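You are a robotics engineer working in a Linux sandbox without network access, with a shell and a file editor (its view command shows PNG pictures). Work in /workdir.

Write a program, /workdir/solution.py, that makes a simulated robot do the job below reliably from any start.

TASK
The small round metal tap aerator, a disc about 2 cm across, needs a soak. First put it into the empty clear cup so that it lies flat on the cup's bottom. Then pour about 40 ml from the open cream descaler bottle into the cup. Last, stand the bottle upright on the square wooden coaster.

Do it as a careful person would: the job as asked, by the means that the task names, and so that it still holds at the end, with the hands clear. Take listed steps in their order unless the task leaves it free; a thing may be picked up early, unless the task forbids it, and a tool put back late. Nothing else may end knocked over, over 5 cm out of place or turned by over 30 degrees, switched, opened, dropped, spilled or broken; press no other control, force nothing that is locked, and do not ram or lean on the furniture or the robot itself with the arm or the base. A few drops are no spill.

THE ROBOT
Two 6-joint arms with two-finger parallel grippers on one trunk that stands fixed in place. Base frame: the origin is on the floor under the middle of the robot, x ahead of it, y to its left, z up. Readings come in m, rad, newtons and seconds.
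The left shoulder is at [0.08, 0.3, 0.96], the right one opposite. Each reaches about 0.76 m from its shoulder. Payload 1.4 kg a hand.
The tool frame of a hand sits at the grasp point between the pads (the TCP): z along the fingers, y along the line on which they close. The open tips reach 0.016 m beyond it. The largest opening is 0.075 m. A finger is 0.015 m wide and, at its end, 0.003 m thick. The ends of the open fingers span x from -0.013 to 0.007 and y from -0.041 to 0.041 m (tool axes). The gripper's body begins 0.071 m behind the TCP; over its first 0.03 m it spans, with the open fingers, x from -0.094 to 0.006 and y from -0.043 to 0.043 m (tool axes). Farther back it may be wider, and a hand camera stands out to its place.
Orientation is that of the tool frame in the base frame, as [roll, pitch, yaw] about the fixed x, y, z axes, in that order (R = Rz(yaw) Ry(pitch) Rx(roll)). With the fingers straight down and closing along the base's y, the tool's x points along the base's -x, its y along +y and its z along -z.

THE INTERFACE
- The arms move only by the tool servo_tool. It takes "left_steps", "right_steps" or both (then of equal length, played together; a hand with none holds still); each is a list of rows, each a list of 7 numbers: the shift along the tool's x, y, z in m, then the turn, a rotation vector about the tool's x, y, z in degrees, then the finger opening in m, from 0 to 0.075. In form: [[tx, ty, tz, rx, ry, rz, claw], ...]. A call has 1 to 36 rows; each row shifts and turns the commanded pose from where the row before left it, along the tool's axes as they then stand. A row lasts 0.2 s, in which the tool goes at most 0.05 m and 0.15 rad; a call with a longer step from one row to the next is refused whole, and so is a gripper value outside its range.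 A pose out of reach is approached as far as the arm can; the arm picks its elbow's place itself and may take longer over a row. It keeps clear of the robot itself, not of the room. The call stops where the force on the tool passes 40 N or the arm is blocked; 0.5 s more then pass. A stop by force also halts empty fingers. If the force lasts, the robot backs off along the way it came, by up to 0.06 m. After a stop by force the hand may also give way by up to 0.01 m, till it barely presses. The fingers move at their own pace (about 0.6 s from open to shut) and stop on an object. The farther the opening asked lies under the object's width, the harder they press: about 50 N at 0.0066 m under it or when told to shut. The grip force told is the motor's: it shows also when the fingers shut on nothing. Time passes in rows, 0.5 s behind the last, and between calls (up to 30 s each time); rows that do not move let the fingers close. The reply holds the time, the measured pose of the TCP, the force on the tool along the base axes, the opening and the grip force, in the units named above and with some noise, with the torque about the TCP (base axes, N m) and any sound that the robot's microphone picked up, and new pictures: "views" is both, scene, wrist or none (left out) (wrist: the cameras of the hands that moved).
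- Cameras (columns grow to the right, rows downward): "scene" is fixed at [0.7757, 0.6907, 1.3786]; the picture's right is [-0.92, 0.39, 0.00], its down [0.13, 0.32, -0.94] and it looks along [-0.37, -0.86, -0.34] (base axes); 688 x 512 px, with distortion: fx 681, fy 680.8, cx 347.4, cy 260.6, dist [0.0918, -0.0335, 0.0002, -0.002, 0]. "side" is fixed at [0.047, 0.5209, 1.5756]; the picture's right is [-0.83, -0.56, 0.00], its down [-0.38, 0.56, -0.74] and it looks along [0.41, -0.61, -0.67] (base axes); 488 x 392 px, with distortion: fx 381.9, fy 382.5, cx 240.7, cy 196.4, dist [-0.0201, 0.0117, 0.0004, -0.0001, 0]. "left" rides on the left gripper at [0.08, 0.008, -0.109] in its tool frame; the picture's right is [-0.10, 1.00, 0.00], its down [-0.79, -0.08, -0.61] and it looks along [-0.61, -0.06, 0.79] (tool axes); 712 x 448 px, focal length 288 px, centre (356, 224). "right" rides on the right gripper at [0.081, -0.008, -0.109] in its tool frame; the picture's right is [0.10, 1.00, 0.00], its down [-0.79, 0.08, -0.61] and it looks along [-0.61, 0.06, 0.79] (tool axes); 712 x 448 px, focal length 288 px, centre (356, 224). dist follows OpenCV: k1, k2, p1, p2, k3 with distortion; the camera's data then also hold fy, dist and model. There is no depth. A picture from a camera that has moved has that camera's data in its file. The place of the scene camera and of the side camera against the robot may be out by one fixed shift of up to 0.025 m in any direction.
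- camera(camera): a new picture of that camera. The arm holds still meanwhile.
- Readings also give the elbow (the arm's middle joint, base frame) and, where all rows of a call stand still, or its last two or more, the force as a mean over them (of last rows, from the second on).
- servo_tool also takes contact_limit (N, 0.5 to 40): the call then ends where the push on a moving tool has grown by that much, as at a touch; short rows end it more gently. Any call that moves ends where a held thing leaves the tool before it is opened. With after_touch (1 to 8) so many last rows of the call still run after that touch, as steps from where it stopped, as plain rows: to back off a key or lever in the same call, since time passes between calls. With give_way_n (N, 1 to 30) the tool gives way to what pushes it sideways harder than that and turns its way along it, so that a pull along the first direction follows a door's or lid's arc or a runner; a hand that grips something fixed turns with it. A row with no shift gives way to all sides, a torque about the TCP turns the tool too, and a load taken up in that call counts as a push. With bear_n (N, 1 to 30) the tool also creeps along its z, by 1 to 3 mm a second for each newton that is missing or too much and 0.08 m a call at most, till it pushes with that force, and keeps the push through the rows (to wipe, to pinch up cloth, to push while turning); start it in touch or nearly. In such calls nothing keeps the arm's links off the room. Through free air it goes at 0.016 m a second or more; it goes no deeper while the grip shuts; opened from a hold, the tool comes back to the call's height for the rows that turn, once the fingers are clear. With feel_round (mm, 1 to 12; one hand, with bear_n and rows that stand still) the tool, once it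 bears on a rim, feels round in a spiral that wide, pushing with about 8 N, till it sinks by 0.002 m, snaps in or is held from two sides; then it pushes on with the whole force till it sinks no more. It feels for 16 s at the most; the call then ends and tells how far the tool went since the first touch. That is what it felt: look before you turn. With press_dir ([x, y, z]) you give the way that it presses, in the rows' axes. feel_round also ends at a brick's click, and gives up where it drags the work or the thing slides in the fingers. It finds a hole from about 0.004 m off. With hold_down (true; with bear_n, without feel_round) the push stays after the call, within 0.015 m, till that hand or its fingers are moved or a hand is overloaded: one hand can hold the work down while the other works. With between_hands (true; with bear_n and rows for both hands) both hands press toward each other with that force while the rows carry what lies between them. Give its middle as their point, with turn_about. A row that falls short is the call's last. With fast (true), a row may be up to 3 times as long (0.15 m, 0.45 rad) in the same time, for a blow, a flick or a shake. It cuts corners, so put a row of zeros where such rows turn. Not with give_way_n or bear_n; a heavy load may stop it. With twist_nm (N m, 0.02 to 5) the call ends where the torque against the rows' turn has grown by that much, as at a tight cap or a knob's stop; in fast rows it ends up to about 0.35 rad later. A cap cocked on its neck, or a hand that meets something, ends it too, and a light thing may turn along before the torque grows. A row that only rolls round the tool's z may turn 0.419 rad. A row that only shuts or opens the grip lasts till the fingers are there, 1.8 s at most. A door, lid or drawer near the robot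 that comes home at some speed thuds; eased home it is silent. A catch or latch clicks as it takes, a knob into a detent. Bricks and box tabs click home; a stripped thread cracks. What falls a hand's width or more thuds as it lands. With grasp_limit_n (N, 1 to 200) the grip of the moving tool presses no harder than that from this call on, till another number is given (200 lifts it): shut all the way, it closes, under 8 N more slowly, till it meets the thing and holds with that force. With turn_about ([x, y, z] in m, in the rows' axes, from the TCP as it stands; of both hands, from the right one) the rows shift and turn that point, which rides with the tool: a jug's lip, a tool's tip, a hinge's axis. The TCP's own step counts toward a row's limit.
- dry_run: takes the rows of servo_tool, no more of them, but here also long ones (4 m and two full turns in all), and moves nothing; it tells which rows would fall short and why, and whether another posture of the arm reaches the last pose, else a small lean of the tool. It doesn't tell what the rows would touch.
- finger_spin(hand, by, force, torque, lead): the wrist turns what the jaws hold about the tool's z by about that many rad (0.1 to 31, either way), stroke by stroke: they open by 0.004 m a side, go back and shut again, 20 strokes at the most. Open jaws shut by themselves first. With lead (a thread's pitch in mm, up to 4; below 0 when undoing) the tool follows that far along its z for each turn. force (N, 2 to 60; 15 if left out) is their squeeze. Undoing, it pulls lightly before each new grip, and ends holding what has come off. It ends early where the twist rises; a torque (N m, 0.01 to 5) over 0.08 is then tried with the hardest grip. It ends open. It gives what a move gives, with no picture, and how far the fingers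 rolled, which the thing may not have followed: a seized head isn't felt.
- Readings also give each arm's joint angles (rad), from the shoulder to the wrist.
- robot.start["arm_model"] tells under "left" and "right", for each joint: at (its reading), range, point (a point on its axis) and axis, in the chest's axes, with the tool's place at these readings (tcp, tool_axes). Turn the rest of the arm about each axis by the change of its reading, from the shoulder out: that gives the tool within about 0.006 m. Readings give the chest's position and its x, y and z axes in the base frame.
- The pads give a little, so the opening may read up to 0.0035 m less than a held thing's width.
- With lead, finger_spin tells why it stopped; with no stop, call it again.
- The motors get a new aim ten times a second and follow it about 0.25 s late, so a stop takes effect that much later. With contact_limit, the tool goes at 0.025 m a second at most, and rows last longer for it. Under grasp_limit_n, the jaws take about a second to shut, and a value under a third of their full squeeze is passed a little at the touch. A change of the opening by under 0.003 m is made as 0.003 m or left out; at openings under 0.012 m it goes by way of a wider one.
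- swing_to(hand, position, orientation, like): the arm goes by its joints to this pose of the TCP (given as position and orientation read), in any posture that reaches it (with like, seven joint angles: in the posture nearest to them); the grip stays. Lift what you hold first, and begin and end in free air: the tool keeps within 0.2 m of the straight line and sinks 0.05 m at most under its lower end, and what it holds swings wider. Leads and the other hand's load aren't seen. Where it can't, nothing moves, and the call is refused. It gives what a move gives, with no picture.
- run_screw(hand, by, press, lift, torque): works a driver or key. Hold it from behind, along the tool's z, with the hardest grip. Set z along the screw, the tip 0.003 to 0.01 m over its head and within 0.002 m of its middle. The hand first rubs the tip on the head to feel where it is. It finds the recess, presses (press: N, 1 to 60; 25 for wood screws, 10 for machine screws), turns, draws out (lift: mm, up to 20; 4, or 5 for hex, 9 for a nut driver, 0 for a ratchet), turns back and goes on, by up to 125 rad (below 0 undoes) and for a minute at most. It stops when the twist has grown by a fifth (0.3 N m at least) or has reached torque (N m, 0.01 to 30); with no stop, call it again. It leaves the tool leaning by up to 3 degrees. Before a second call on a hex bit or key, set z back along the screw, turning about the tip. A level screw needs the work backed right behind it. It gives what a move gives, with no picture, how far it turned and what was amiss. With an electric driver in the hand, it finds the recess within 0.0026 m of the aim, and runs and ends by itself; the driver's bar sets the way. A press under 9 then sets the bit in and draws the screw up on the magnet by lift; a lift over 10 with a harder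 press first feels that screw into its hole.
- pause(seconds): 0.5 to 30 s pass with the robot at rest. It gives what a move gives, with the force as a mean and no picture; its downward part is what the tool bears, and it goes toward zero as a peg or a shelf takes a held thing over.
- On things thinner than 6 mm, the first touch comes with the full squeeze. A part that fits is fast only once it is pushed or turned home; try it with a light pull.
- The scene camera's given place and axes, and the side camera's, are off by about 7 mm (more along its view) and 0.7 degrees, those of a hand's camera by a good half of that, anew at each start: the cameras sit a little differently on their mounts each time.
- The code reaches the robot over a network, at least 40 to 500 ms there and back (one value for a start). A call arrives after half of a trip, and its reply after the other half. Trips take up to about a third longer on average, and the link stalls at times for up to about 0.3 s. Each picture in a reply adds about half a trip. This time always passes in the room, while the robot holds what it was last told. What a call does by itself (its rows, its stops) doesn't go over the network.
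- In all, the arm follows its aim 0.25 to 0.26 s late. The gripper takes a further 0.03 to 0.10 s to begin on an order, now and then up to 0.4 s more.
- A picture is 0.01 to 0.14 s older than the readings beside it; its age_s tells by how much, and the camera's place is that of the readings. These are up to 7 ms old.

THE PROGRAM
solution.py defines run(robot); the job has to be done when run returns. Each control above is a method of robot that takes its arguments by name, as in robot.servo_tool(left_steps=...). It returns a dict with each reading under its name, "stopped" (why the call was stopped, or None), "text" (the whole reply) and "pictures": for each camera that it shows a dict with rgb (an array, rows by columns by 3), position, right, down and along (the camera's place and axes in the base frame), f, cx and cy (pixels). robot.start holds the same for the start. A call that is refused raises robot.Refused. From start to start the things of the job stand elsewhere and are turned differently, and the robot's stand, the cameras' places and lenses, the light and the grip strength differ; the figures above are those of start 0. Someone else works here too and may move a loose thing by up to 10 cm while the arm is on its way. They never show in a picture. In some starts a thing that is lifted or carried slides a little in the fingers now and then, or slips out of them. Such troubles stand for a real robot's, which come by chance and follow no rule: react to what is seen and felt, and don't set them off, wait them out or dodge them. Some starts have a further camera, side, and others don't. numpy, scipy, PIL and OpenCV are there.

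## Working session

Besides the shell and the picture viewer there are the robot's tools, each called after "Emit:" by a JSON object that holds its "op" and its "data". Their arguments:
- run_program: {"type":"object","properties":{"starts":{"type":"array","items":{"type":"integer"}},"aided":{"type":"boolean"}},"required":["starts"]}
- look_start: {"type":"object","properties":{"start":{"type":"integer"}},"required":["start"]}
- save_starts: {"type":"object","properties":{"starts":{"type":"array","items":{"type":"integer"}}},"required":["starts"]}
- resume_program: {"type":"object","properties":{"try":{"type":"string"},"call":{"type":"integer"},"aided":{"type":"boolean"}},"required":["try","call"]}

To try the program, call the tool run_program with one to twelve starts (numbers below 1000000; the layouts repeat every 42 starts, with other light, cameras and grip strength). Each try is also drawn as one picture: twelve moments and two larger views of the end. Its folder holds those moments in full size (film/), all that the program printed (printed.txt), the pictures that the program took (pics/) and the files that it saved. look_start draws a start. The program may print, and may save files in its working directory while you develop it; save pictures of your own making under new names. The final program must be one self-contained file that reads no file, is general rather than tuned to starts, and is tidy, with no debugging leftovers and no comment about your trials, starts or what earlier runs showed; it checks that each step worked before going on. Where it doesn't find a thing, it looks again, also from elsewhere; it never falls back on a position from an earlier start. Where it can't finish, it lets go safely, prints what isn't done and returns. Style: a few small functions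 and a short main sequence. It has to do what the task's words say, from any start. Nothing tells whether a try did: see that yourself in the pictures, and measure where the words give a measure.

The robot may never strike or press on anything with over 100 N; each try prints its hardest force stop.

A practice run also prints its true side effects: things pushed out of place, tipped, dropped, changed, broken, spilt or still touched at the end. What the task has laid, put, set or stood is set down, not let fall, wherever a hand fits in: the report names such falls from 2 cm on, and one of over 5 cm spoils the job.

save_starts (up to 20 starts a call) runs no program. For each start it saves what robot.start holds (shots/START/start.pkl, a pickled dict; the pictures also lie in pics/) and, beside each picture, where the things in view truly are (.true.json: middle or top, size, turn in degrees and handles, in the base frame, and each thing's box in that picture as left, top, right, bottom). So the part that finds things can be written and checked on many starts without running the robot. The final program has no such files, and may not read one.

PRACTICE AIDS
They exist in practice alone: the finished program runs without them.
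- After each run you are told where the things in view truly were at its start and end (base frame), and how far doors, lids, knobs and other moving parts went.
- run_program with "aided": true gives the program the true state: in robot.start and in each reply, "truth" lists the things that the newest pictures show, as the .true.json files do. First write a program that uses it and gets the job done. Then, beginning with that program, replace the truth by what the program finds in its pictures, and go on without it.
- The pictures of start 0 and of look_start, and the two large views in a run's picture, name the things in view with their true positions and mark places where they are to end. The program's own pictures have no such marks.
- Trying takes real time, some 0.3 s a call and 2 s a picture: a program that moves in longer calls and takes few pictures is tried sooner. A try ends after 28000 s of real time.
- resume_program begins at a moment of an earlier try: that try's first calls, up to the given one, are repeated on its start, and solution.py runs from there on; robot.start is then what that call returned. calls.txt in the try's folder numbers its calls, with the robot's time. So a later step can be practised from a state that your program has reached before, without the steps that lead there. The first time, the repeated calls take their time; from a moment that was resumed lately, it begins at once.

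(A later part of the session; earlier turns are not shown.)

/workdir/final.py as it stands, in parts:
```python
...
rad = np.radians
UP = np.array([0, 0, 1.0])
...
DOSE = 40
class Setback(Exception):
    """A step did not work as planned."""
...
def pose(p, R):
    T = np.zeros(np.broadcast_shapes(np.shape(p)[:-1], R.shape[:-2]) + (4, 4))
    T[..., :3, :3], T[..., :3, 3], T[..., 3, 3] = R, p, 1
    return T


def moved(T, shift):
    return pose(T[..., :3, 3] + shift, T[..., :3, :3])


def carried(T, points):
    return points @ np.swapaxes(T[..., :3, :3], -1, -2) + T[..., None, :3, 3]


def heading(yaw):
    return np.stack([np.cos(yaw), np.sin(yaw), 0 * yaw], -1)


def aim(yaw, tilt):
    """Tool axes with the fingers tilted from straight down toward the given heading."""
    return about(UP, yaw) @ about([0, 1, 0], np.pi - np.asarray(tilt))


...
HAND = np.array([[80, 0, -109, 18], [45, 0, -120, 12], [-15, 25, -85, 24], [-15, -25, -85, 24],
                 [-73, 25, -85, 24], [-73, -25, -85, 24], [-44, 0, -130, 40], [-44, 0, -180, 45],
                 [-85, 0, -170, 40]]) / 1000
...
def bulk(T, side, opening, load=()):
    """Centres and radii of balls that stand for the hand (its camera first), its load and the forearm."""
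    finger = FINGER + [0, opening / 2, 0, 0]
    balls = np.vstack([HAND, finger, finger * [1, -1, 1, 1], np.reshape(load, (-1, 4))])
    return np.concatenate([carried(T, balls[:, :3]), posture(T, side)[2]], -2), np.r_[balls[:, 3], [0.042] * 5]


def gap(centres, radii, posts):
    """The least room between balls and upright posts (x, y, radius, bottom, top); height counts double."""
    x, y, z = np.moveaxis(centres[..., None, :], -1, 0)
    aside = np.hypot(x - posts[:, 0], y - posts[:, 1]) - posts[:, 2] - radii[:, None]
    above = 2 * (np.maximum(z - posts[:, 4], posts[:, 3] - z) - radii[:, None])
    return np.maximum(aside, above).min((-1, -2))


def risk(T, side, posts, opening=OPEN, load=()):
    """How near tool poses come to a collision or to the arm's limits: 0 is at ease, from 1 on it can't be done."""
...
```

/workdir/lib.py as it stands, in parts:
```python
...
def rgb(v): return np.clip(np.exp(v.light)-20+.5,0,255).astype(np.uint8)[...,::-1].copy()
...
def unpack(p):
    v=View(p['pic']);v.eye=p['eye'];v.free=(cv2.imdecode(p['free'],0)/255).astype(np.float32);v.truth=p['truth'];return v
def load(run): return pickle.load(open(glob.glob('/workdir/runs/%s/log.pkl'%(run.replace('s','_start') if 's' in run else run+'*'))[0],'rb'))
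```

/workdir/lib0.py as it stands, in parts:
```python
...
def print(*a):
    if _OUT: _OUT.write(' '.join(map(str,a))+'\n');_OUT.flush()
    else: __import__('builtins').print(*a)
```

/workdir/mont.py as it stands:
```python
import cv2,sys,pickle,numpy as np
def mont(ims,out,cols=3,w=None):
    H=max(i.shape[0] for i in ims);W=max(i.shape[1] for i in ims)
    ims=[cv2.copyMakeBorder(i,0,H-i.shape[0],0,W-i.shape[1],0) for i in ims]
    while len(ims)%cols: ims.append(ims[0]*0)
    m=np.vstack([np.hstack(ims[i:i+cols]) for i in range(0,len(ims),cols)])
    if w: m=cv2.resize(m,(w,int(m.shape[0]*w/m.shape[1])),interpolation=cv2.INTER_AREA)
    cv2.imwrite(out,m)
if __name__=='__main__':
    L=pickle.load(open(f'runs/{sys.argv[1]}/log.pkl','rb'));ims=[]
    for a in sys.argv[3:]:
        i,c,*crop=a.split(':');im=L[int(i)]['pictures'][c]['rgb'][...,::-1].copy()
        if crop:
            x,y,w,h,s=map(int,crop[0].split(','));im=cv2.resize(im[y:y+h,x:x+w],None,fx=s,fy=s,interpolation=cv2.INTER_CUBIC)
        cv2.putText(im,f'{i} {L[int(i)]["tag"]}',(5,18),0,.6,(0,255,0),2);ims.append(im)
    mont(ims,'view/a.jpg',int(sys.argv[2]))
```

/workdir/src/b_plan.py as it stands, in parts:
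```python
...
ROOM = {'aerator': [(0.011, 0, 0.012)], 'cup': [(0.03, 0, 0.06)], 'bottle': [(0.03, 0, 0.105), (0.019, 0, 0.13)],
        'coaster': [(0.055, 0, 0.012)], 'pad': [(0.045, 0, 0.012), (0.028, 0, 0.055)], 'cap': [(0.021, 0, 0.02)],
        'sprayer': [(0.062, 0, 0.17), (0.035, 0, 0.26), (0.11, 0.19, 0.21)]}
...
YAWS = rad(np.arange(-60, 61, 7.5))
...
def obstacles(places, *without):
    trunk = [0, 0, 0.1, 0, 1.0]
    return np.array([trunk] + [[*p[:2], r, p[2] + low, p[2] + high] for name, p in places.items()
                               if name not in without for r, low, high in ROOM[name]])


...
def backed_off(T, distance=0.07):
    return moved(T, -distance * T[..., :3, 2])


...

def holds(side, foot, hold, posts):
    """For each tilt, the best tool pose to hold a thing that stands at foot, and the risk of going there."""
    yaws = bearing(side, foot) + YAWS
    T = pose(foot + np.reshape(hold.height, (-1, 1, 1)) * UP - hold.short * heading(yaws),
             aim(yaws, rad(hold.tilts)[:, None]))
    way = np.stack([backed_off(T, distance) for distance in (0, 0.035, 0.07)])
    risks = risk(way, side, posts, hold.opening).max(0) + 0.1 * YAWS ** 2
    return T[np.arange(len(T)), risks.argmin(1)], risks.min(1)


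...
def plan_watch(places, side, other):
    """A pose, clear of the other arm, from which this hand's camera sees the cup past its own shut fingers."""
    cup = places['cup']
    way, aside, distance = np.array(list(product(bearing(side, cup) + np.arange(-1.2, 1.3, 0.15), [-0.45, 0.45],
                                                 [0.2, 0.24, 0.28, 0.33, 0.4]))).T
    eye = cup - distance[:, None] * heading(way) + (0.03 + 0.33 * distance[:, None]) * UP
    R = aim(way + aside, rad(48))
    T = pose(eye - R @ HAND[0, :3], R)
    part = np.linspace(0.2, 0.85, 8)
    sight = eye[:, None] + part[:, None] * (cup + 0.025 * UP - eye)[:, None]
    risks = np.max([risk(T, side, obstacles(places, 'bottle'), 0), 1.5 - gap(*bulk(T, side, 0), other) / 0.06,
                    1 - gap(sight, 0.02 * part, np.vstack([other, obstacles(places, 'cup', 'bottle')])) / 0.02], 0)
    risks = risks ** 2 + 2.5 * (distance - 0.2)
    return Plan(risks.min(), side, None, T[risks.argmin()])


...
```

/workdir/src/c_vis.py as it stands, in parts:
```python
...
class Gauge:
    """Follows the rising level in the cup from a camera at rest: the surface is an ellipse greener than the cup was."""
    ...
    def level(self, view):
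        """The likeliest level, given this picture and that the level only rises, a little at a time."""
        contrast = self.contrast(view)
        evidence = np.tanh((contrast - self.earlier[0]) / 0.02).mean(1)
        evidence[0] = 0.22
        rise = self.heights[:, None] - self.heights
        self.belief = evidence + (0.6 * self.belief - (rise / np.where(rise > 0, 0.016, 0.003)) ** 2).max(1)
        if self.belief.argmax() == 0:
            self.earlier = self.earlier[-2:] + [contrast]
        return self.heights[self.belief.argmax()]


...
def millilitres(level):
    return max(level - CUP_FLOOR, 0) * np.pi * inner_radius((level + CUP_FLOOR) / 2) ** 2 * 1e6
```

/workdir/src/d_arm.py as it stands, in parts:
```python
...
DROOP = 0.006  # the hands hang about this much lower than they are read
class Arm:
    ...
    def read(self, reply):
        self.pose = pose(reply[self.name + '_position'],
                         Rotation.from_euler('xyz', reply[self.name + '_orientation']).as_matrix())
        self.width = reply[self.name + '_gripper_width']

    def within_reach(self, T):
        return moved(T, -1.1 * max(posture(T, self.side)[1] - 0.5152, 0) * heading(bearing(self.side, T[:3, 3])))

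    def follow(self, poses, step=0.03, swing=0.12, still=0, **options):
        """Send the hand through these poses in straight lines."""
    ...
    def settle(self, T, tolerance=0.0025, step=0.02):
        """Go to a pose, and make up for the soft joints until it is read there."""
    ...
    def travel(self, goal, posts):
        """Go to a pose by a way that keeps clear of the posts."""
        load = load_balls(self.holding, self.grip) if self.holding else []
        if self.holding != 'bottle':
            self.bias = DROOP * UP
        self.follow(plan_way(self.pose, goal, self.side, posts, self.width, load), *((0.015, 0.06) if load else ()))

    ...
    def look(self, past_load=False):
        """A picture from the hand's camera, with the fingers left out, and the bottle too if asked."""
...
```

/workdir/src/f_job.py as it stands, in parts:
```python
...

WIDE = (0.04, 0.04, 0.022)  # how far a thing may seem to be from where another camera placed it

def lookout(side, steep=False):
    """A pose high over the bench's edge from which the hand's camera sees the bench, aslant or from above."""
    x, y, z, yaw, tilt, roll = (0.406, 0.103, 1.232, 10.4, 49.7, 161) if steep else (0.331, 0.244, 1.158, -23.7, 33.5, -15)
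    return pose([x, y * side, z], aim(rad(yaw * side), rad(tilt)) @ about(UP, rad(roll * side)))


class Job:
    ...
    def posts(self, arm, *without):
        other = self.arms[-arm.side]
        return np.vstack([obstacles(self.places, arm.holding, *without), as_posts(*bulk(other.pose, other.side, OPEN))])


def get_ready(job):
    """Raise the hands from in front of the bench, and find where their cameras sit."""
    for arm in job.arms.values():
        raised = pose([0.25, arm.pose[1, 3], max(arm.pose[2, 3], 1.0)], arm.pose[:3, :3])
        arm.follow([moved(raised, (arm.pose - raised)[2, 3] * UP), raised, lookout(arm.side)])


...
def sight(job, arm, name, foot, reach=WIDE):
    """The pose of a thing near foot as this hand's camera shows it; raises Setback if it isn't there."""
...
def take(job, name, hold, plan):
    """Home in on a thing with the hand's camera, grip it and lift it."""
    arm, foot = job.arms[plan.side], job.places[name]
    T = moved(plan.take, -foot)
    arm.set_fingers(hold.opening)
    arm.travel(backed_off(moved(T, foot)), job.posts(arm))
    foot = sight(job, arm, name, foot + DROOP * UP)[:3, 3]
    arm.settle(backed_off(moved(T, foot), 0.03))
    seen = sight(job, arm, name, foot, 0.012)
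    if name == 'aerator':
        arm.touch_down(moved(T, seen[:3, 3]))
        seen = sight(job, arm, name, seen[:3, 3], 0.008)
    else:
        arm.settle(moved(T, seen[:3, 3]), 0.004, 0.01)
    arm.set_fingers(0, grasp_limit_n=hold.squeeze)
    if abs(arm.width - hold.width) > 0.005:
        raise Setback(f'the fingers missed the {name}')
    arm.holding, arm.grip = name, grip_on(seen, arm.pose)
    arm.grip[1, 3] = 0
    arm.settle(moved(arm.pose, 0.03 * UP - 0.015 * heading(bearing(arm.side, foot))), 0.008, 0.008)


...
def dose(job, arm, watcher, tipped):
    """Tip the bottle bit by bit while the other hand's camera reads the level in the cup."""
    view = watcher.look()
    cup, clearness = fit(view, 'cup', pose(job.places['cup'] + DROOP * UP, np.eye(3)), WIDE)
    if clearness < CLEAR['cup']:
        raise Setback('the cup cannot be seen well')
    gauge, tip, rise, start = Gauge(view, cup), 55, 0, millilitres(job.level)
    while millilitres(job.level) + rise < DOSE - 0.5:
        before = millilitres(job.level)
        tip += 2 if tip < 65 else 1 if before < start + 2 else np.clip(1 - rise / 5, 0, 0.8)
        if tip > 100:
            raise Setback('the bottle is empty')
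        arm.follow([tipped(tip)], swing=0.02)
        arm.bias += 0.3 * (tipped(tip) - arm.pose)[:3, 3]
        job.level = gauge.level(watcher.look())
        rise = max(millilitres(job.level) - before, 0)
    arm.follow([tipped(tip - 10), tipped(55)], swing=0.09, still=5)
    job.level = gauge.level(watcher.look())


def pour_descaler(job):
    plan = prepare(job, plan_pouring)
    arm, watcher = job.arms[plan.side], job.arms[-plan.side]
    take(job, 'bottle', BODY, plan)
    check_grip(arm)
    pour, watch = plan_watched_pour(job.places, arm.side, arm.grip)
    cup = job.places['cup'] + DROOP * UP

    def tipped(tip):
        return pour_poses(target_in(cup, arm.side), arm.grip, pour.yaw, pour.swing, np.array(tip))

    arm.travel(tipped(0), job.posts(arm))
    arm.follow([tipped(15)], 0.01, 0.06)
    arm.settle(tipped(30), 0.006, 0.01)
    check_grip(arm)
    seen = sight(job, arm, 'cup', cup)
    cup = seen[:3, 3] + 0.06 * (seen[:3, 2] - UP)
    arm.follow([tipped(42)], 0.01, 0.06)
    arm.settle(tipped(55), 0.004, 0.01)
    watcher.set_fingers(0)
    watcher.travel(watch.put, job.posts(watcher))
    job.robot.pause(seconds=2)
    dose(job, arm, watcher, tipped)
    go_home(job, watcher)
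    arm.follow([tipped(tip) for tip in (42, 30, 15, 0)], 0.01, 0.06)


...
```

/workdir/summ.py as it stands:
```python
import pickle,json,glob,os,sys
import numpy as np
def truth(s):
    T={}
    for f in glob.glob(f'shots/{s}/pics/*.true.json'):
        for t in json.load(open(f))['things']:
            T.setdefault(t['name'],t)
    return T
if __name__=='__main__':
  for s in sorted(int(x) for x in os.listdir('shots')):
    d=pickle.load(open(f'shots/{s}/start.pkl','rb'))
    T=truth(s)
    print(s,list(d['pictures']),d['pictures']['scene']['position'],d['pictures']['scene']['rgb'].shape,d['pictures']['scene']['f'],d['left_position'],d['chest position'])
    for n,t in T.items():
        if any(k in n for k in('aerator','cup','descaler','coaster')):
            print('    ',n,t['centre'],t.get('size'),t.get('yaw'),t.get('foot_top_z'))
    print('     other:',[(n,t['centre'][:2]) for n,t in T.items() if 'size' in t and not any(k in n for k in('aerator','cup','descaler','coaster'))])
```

View /workdir/view/a.jpg

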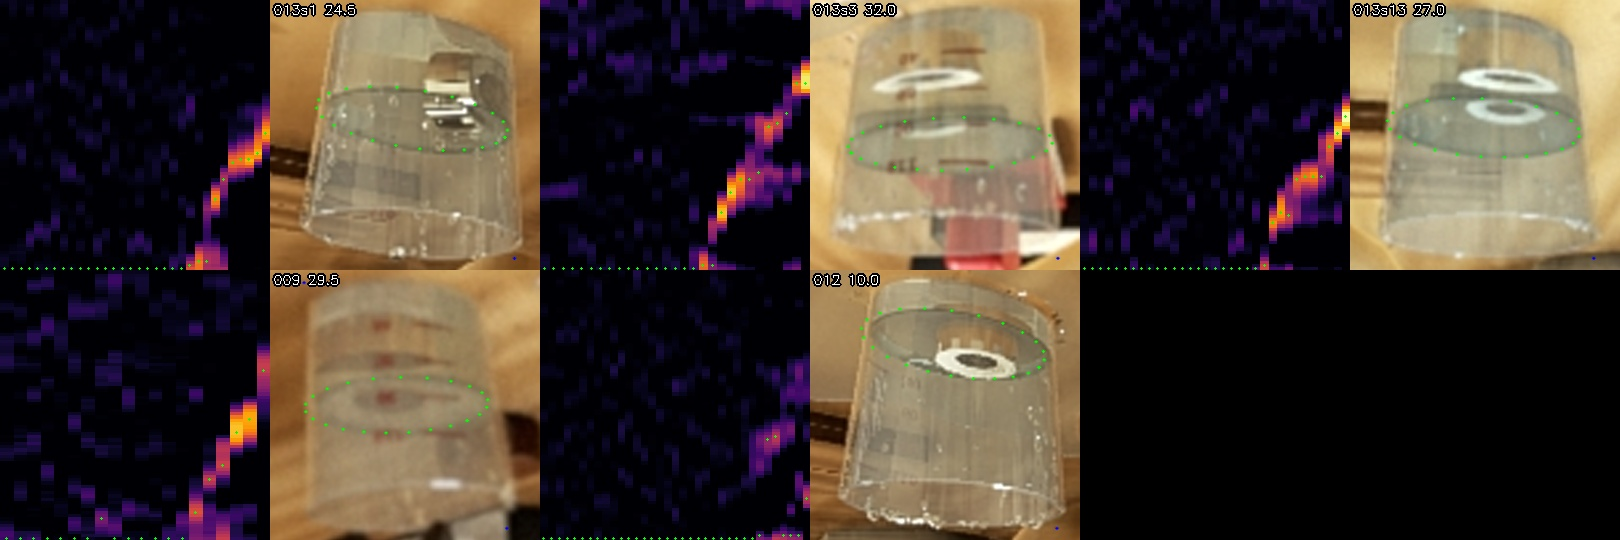

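```bash
cd /workdir && python3 - <<'EOF'
import pickle,numpy as np
from summ import truth
for s in range(32):
    S=pickle.load(open(f'shots/{s}/start.pkl','rb'));print(s,S['left_position'][::2],S['right_position'][2],np.round(S['left_orientation'][1],2),S['chest position'][2],'padx',truth(s)['paint pad']['centre'][0],end=' | ' if s%2==0 else '\n')
EOF
cat t8.py
```

```text
0 [0.3056, 0.8853] 0.8845 0.0 0.9601 padx 0.43 | 1 [0.4001, 0.8865] 0.8847 0.01 0.96 padx 0.53
2 [0.3082, 0.8855] 0.8843 0.01 0.96 padx 0.48 | 3 [0.4002, 0.8855] 0.8846 0.01 0.9601 padx 0.53
4 [0.3058, 0.8845] 0.8841 0.0 0.96 padx 0.48 | 5 [0.397, 0.8866] 0.8856 0.0 0.9599 padx 0.53
6 [0.3073, 0.885] 0.8842 0.01 0.96 padx 0.48 | 7 [0.3066, 0.8851] 0.8843 0.0 0.9601 padx 0.481
8 [0.3975, 0.8852] 0.8859 0.0 0.9599 padx 0.53 | 9 [0.3966, 0.8869] 0.8844 0.0 0.9601 padx 0.58
10 [0.3978, 0.8856] 0.8843 0.0 0.9599 padx 0.58 | 11 [0.3056, 1.033] 1.0345 0.0 0.96 padx 0.38
12 [0.3974, 0.8849] 0.8844 0.0 0.96 padx 0.53 | 13 [0.3071, 0.8849] 0.8842 0.01 0.96 padx 0.48
14 [0.3066, 0.8859] 0.8846 0.0 0.9601 padx 0.475 | 15 [0.3995, 0.8858] 0.8846 0.01 0.96 padx 0.53
16 [0.3979, 0.8872] 0.8854 0.01 0.96 padx 0.53 | 17 [0.3984, 0.8854] 0.8843 0.01 0.9599 padx 0.613
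18 [0.3957, 0.8882] 0.8842 -0.0 0.96 padx 0.53 | 19 [0.3999, 0.8853] 0.8844 0.01 0.96 padx 0.643
20 [0.3939, 0.8891] 0.8842 -0.01 0.9599 padx 0.523 | 21 [0.3976, 0.8852] 0.8844 0.0 0.96 padx 0.58
22 [0.3066, 0.885] 0.8844 0.0 0.9602 padx 0.498 | 23 [0.3074, 0.8854] 0.8843 0.01 0.9599 padx 0.48
24 [0.3968, 0.8855] 0.8843 0.0 0.9601 padx 0.588 | 25 [0.3967, 0.8864] 0.8853 -0.0 0.96 padx 0.58
26 [0.305, 0.8871] 0.8848 -0.0 0.9601 padx 0.48 | 27 [0.3071, 0.8846] 0.8844 0.01 0.9599 padx 0.471
28 [0.3961, 0.8852] 0.8843 -0.0 0.9601 padx 0.58 | 29 [0.3064, 0.8854] 0.8847 0.0 0.96 padx 0.48
30 [0.3061, 0.8849] 0.8853 0.0 0.9599 padx 0.48 | 31 [0.3033, 0.891] 0.8847 -0.01 0.9599 padx 0.552
import sys,time
exec(open('src/a_geo.py').read()+open('src/b_plan.py').read())
from summ import truth
KEY={'aerator':'tap aerator','cup':'dosing cup','bottle':'descaler bottle','coaster':'split wooden coaster','pad':'paint pad','sprayer':'pressure sprayer'}
def world(s):
    T=truth(s);W={k:np.r_[T[n]['centre'][:2],.9] for k,n in KEY.items() if n in T};W['cap']=W['pad']+[.27,-.24,0] if 'descaler cap' not in T else np.r_[T['descaler cap']['centre'][:2],.9];return W
def yt(T): return '%d/%d'%(np.degrees(np.arctan2(T[1,2],T[0,2])),np.degrees(np.arccos(-T[2,2])))
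if __name__=='__main__':
  for s in (map(int,sys.argv[1:]) if sys.argv[1:] else range(32)):
    W=world(s);o='%2d'%s;t0=time.time()
    for stages in([plan_insertion,plan_pouring],[plan_pouring]):
        for k in range(3):
            p=stages[0](W)
            if p.risk<.8: break
            r=plan_relay(W,stages)
            if r is None: break
            o+=' [%.2f: %s by %d to %s %.2f]'%(p.risk,r[0],r[2].side,r[1][:2].round(2),r[2].risk);W[r[0]]=r[1]
        p=stages[0](W);o+=' %s %s %.2f %s %s'%(stages[0].__name__[5:8],'LR'[p.side<0],p.risk,yt(p.take),yt(p.put));W.pop('aerator',0)
    g=grip_on(pose(W['bottle'],np.eye(3)),p.take);q,w=plan_watched_pour(W,p.side,g);o+=' pour %.2f %d %d'%(q.risk,np.degrees(q.yaw),np.degrees(q.swing))
    o+=' watch %.2f %s %.2f'%(w.risk,yt(w.put),np.linalg.norm((w.put@[.08,0,-.109,1])[:2]-W['cup'][:2]))
    o+=' coa %.2f'%holds(p.side,W['coaster']+.012*UP,BODY,obstacles(W,'bottle','coaster'))[1].min()
    print(o,'%.0fs'%(time.time()-t0),flush=True)
```

```bash
cd /workdir && cat > ed.py <<'EOF'
def sub(f,a,b):
    f='/workdir/src/'+f;s=open(f).read();assert s.count(a)==1,(f,a,s.count(a));open(f,'w').write(s.replace(a,b))
def span(f,a,b,new):
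    f='/workdir/src/'+f;s=open(f).read();i=s.index(a);j=s.index(b,i+1) if b else len(s);open(f,'w').write(s[:i]+new+s[j:])
EOF
python3 - <<'EOF'
from ed import *
sub('c_vis.py',"        evidence[0] = 0.22\n","        evidence[:8] = np.r_[0.22, evidence[1:8].clip(max=0.26)]  # a wet floor looks much like a low level\n")
sub('b_plan.py',"(0.028, 0, 0.055)","(0.036, 0, 0.055)")
sub('b_plan.py','''def holds(side''','''def blindness(T, target, posts, parts=(0.15, 0.9)):
    """How near the posts come to (these parts of) the lines of sight from hands at T to the target; 1 is a touch."""
    eye, part = carried(T, HAND[:1, :3]), np.linspace(*parts, 8)
    return 1 - gap(eye + part[:, None] * (target - eye), 0.012 * part, posts) / 0.02


def holds(side''')
sub('b_plan.py','''    risks = risk(way, side, posts, hold.opening).max(0) + 0.1 * YAWS ** 2
''','''    risks = np.maximum(risk(way, side, posts, hold.opening), 0.8 * blindness(way, foot + 0.008 * UP, posts))
    risks = risks.max(0) + 0.1 * YAWS ** 2
''')
span('b_plan.py',"    part = np.linspace(0.2, 0.85, 8)","    risks = risks ** 2",'''    things, middle = obstacles(places, 'cup', 'bottle'), cup + 0.025 * UP
    risks = np.max([risk(T, side, obstacles(places, 'bottle'), 0), 1.5 - gap(*bulk(T, side, 0), other) / 0.06,
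                    blindness(T, middle, np.vstack([other, things]), (0.2, 0.85)) + 0.2,
                    blindness(T, middle, things, (1.1, 1.4)).clip(max=1) * 0.55], 0)
''')
sub('f_job.py','''        raised = pose([0.25, arm.pose[1, 3], max(arm.pose[2, 3], 1.0)], arm.pose[:3, :3])
        arm.follow([moved(raised, (arm.pose - raised)[2, 3] * UP), raised, lookout(arm.side)])
''','''        (_, y, z), R = arm.pose[:3, 3], arm.pose[:3, :3]
        arm.follow([pose([0.25, y, height], R) for height in (z, 0.98) if z < 0.98] + [lookout(arm.side)])
''')
sub('f_job.py',"Raise the hands from in front of the bench, and find where their cameras sit.","Raise the hands, drawing them back first if they hang in front of the bench.")
sub('f_job.py',"WIDE = (0.04, 0.04, 0.022)","WIDE = (0.04, 0.04, 0.03)")
span('f_job.py',"    arm.travel(backed_off(moved(T, foot)), job.posts(arm))","    if name == 'aerator':\n        arm.touch_down",'''    way = np.arctan2(T[1, 2], T[0, 2])
    first = backed_off(T) if name == 'aerator' else pose(0.11 * UP - 0.08 * heading(way), aim(way, rad(48)))
    arm.travel(arm.within_reach(moved(first, foot)), job.posts(arm))
    foot = sight(job, arm, name, foot + DROOP * UP)[:3, 3]
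    if name == 'bottle':
        arm.follow([backed_off(moved(T, foot))])
    arm.settle(backed_off(moved(T, foot), 0.03 if name == 'aerator' else 0.05))
    seen = sight(job, arm, name, foot, 0.012)
''')
span('f_job.py',"    gauge, tip, rise, start","def pour_descaler",'''    gauge, tip = Gauge(view, cup, job.level), 60
    while millilitres(job.level) < DOSE - 4:
        start = job.level
        while millilitres(job.level) < DOSE - 3:
            clock = arm.clock
            arm.follow([tipped(tip)], swing=0.03)
            arm.bias += 0.3 * (tipped(tip) - arm.pose)[:3, 3]
            job.level = gauge.level(watcher.look())
            tip += min(arm.clock - clock, 1.5) * (0.3 if job.level > start else 1 if tip > 66 else 2)
            if tip > 100:
                raise Setback('the bottle is empty')
        arm.follow([tipped(tip - 12)], swing=0.07, still=8)
        job.level, tip = gauge.level(watcher.look()), tip - 4
    arm.follow([tipped(55)], swing=0.06)


''')
sub('d_arm.py',"        self.width = reply[self.name + '_gripper_width']\n","        self.width, self.clock = reply[self.name + '_gripper_width'], reply['t']\n")
EOF
python3 t8.py 2>&1 | cut -c1-190
```

```text
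 0 ins L 0.03 -41/47 -25/48 pou R 0.26 -16/66 -28/66 pour 0.28 31 70 watch 0.20 -42/48 0.28 coa 0.03 1s
 1 ins R 0.33 7/47 17/48 pou R 0.30 18/70 -1/70 pour 0.09 70 59 watch 0.15 -43/48 0.24 coa 0.00 1s
 2 ins R 0.82 45/32 31/31 pou R 0.25 -42/66 4/66 pour 0.00 31 -50 watch 0.16 -59/48 0.24 coa 0.00 4s
 3 ins L 0.80 -33/35 -21/35 pou L 0.67 -8/74 -41/74 pour 0.00 -21 50 watch 0.40 50/48 0.24 coa 0.00 1s
 4 ins L 0.07 -1/42 -24/44 pou R 0.62 20/74 28/74 pour 0.01 30 -50 watch 0.10 -67/48 0.24 coa 0.00 1s
 5 ins L 1.28 14/20 -25/23 pou R 0.42 -6/70 -10/70 pour 0.08 79 59 watch 0.12 -51/48 0.24 coa 0.01 4s
 6 ins R 0.74 23/45 23/52 pou R 0.60 -38/62 12/62 pour 0.16 30 70 watch 0.37 -39/48 0.33 coa 0.00 1s
 7 ins R 0.04 14/47 28/48 pou R 0.49 -18/70 -15/70 pour 0.07 13 -50 watch 0.23 -64/48 0.24 coa 0.12 1s
 8 ins L 0.50 -10/50 -12/59 [0.97: bottle by -1 to [0.69 0.03] 0.00] pou L 0.27 -30/66 -32/66 pour 0.68 -35 -59 watch 0.50 0/48 0.40 coa 0.00 2s
 9 ins L 0.87 -20/50 -24/68 pou R 0.94 19/78 19/78 pour 0.76 39 70 watch 0.33 -15/48 0.33 coa 0.00 6s
10 ins R 0.03 37/47 26/48 [0.91: bottle by 1 to [0.63 0.09] 0.00] pou R 0.32 34/70 13/70 pour 0.12 56 50 watch 0.44 -39/48 0.24 coa 0.00 1s
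11 ins L 0.02 -1/32 -39/31 pou L 0.24 -49/66 -50/66 pour 0.09 -84 -59 watch 0.15 35/48 0.24 coa 0.00 1s
12 ins L 0.63 15/52 -35/52 pou R 0.56 20/62 15/62 pour 0.13 74 50 watch 0.29 -27/48 0.28 coa 0.00 1s
13 ins R 0.02 40/27 24/27 pou R 0.24 -6/66 13/66 pour 0.13 69 50 watch 0.24 -35/48 0.28 coa 0.00 1s
14 ins L 0.66 -16/29 -21/27 pou L 0.26 -11/66 -40/66 pour 0.08 -36 59 watch 0.17 51/48 0.24 coa 0.00 1s
15 ins L 0.22 -23/47 -6/52 [1.11: bottle by -1 to [ 0.63 -0.06] 0.00] pou L 0.24 -32/66 -43/66 pour 0.24 -36 -70 watch 0.43 18/48 0.33 coa 0.00 2s
16 ins R 1.31 60/54 26/68 pou L 0.73 -36/78 -49/78 pour 0.23 -38 -70 watch 0.33 18/48 0.33 coa 0.00 5s
17 ins L 0.70 6/50 -25/48 pou R 0.40 30/70 15/70 pour 0.15 67 70 watch 0.10 -51/48 0.24 coa 0.00 1s
18 ins L 0.07 -20/42 5/44 pou L 0.24 -28/66 -42/66 pour 0.01 -47 -50 watch 0.50 6/48 0.40 coa 0.00 1s
19 ins L 0.54 22/50 -9/59 pou L 0.72 -26/70 -40/70 pour 0.14 -1 70 watch 1.74 62/48 0.40 coa 0.38 1s
20 [1.30: bottle by 1 to [0.69 0.03] 0.00] ins L 0.77 11/52 -12/52 pou L 0.38 -23/70 -35/70 pour 0.28 -49 -59 watch 0.33 21/48 0.33 coa 0.00 2s
21 [1.62: aerator by 1 to [0.6  0.06] 0.98] [1.31: bottle by -1 to [ 0.75 -0.15] 0.00] ins R 0.80 33/50 19/64 pou R 0.75 -2/74 -11/74 pour 0.65 27 70 watch 0.54 -19/48 0.33 coa 0.01 5s
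22 ins L 0.77 -24/29 -23/40 pou R 0.33 17/70 0/70 pour 0.14 49 70 watch 0.15 -40/48 0.24 coa 0.00 1s
23 ins L 0.93 -39/35 -26/35 pou R 0.56 16/62 20/62 pour 0.07 31 -59 watch 0.15 -60/48 0.24 coa 0.00 3s
24 [0.90: bottle by -1 to [ 0.69 -0.06] 0.10] ins L 0.90 -16/54 -28/56 pou R 0.27 -1/66 15/66 pour 0.07 35 -59 watch 0.15 -54/48 0.24 coa 0.00 9s
25 ins L 0.61 10/50 -27/47 [3.00: bottle by -1 to [ 0.72 -0.15] 0.80] pou R 0.24 12/66 24/66 pour 0.19 61 59 watch 0.20 -27/48 0.28 coa 0.00 2s
26 ins L 0.01 3/40 -30/40 pou R 0.45 21/70 25/70 pour 0.14 52 -70 watch 0.30 -64/48 0.20 coa 0.00 1s
27 ins L 0.42 -62/37 -19/35 pou L 0.24 -35/66 -44/66 pour 0.15 -57 -70 watch 0.14 38/48 0.24 coa 0.00 1s
28 ins L 0.52 13/50 -21/52 pou R 0.59 9/74 21/74 pour 0.40 39 70 watch 0.20 -30/48 0.28 coa 0.00 1s
29 ins R 0.03 20/47 20/48 pou R 0.25 -39/66 -4/66 pour 0.12 50 59 watch 0.24 -34/48 0.28 coa 0.00 1s
30 ins R 0.69 81/47 9/52 pou R 0.24 15/66 -13/66 pour 0.15 47 70 watch 0.20 -30/48 0.28 coa 0.00 1s
31 ins L 0.59 -3/50 -22/56 [0.88: bottle by -1 to [ 0.66 -0.06] 0.00] pou L 0.45 -30/70 -41/70 pour 0.59 -44 -70 watch 0.25 21/48 0.28 coa 0.00 2s
```

```bash
cd /workdir && cat > t21.py <<'EOF'
from lib import *
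ims=[]
for run in sys.argv[1:]:
    for e in load(run):
        if e['kind']=='coaster':
            v=unpack(e['view']);im=rgb(v);im[v.free<.5]=im[v.free<.5]*.7+np.array([40,0,0]);ims.append(cv2.resize(im,None,fx=.75,fy=.75))
mont(ims,'view/a.jpg',3)
EOF
python3 t21.py 013s1 013s3 013s13
```

```text
(no output)
```

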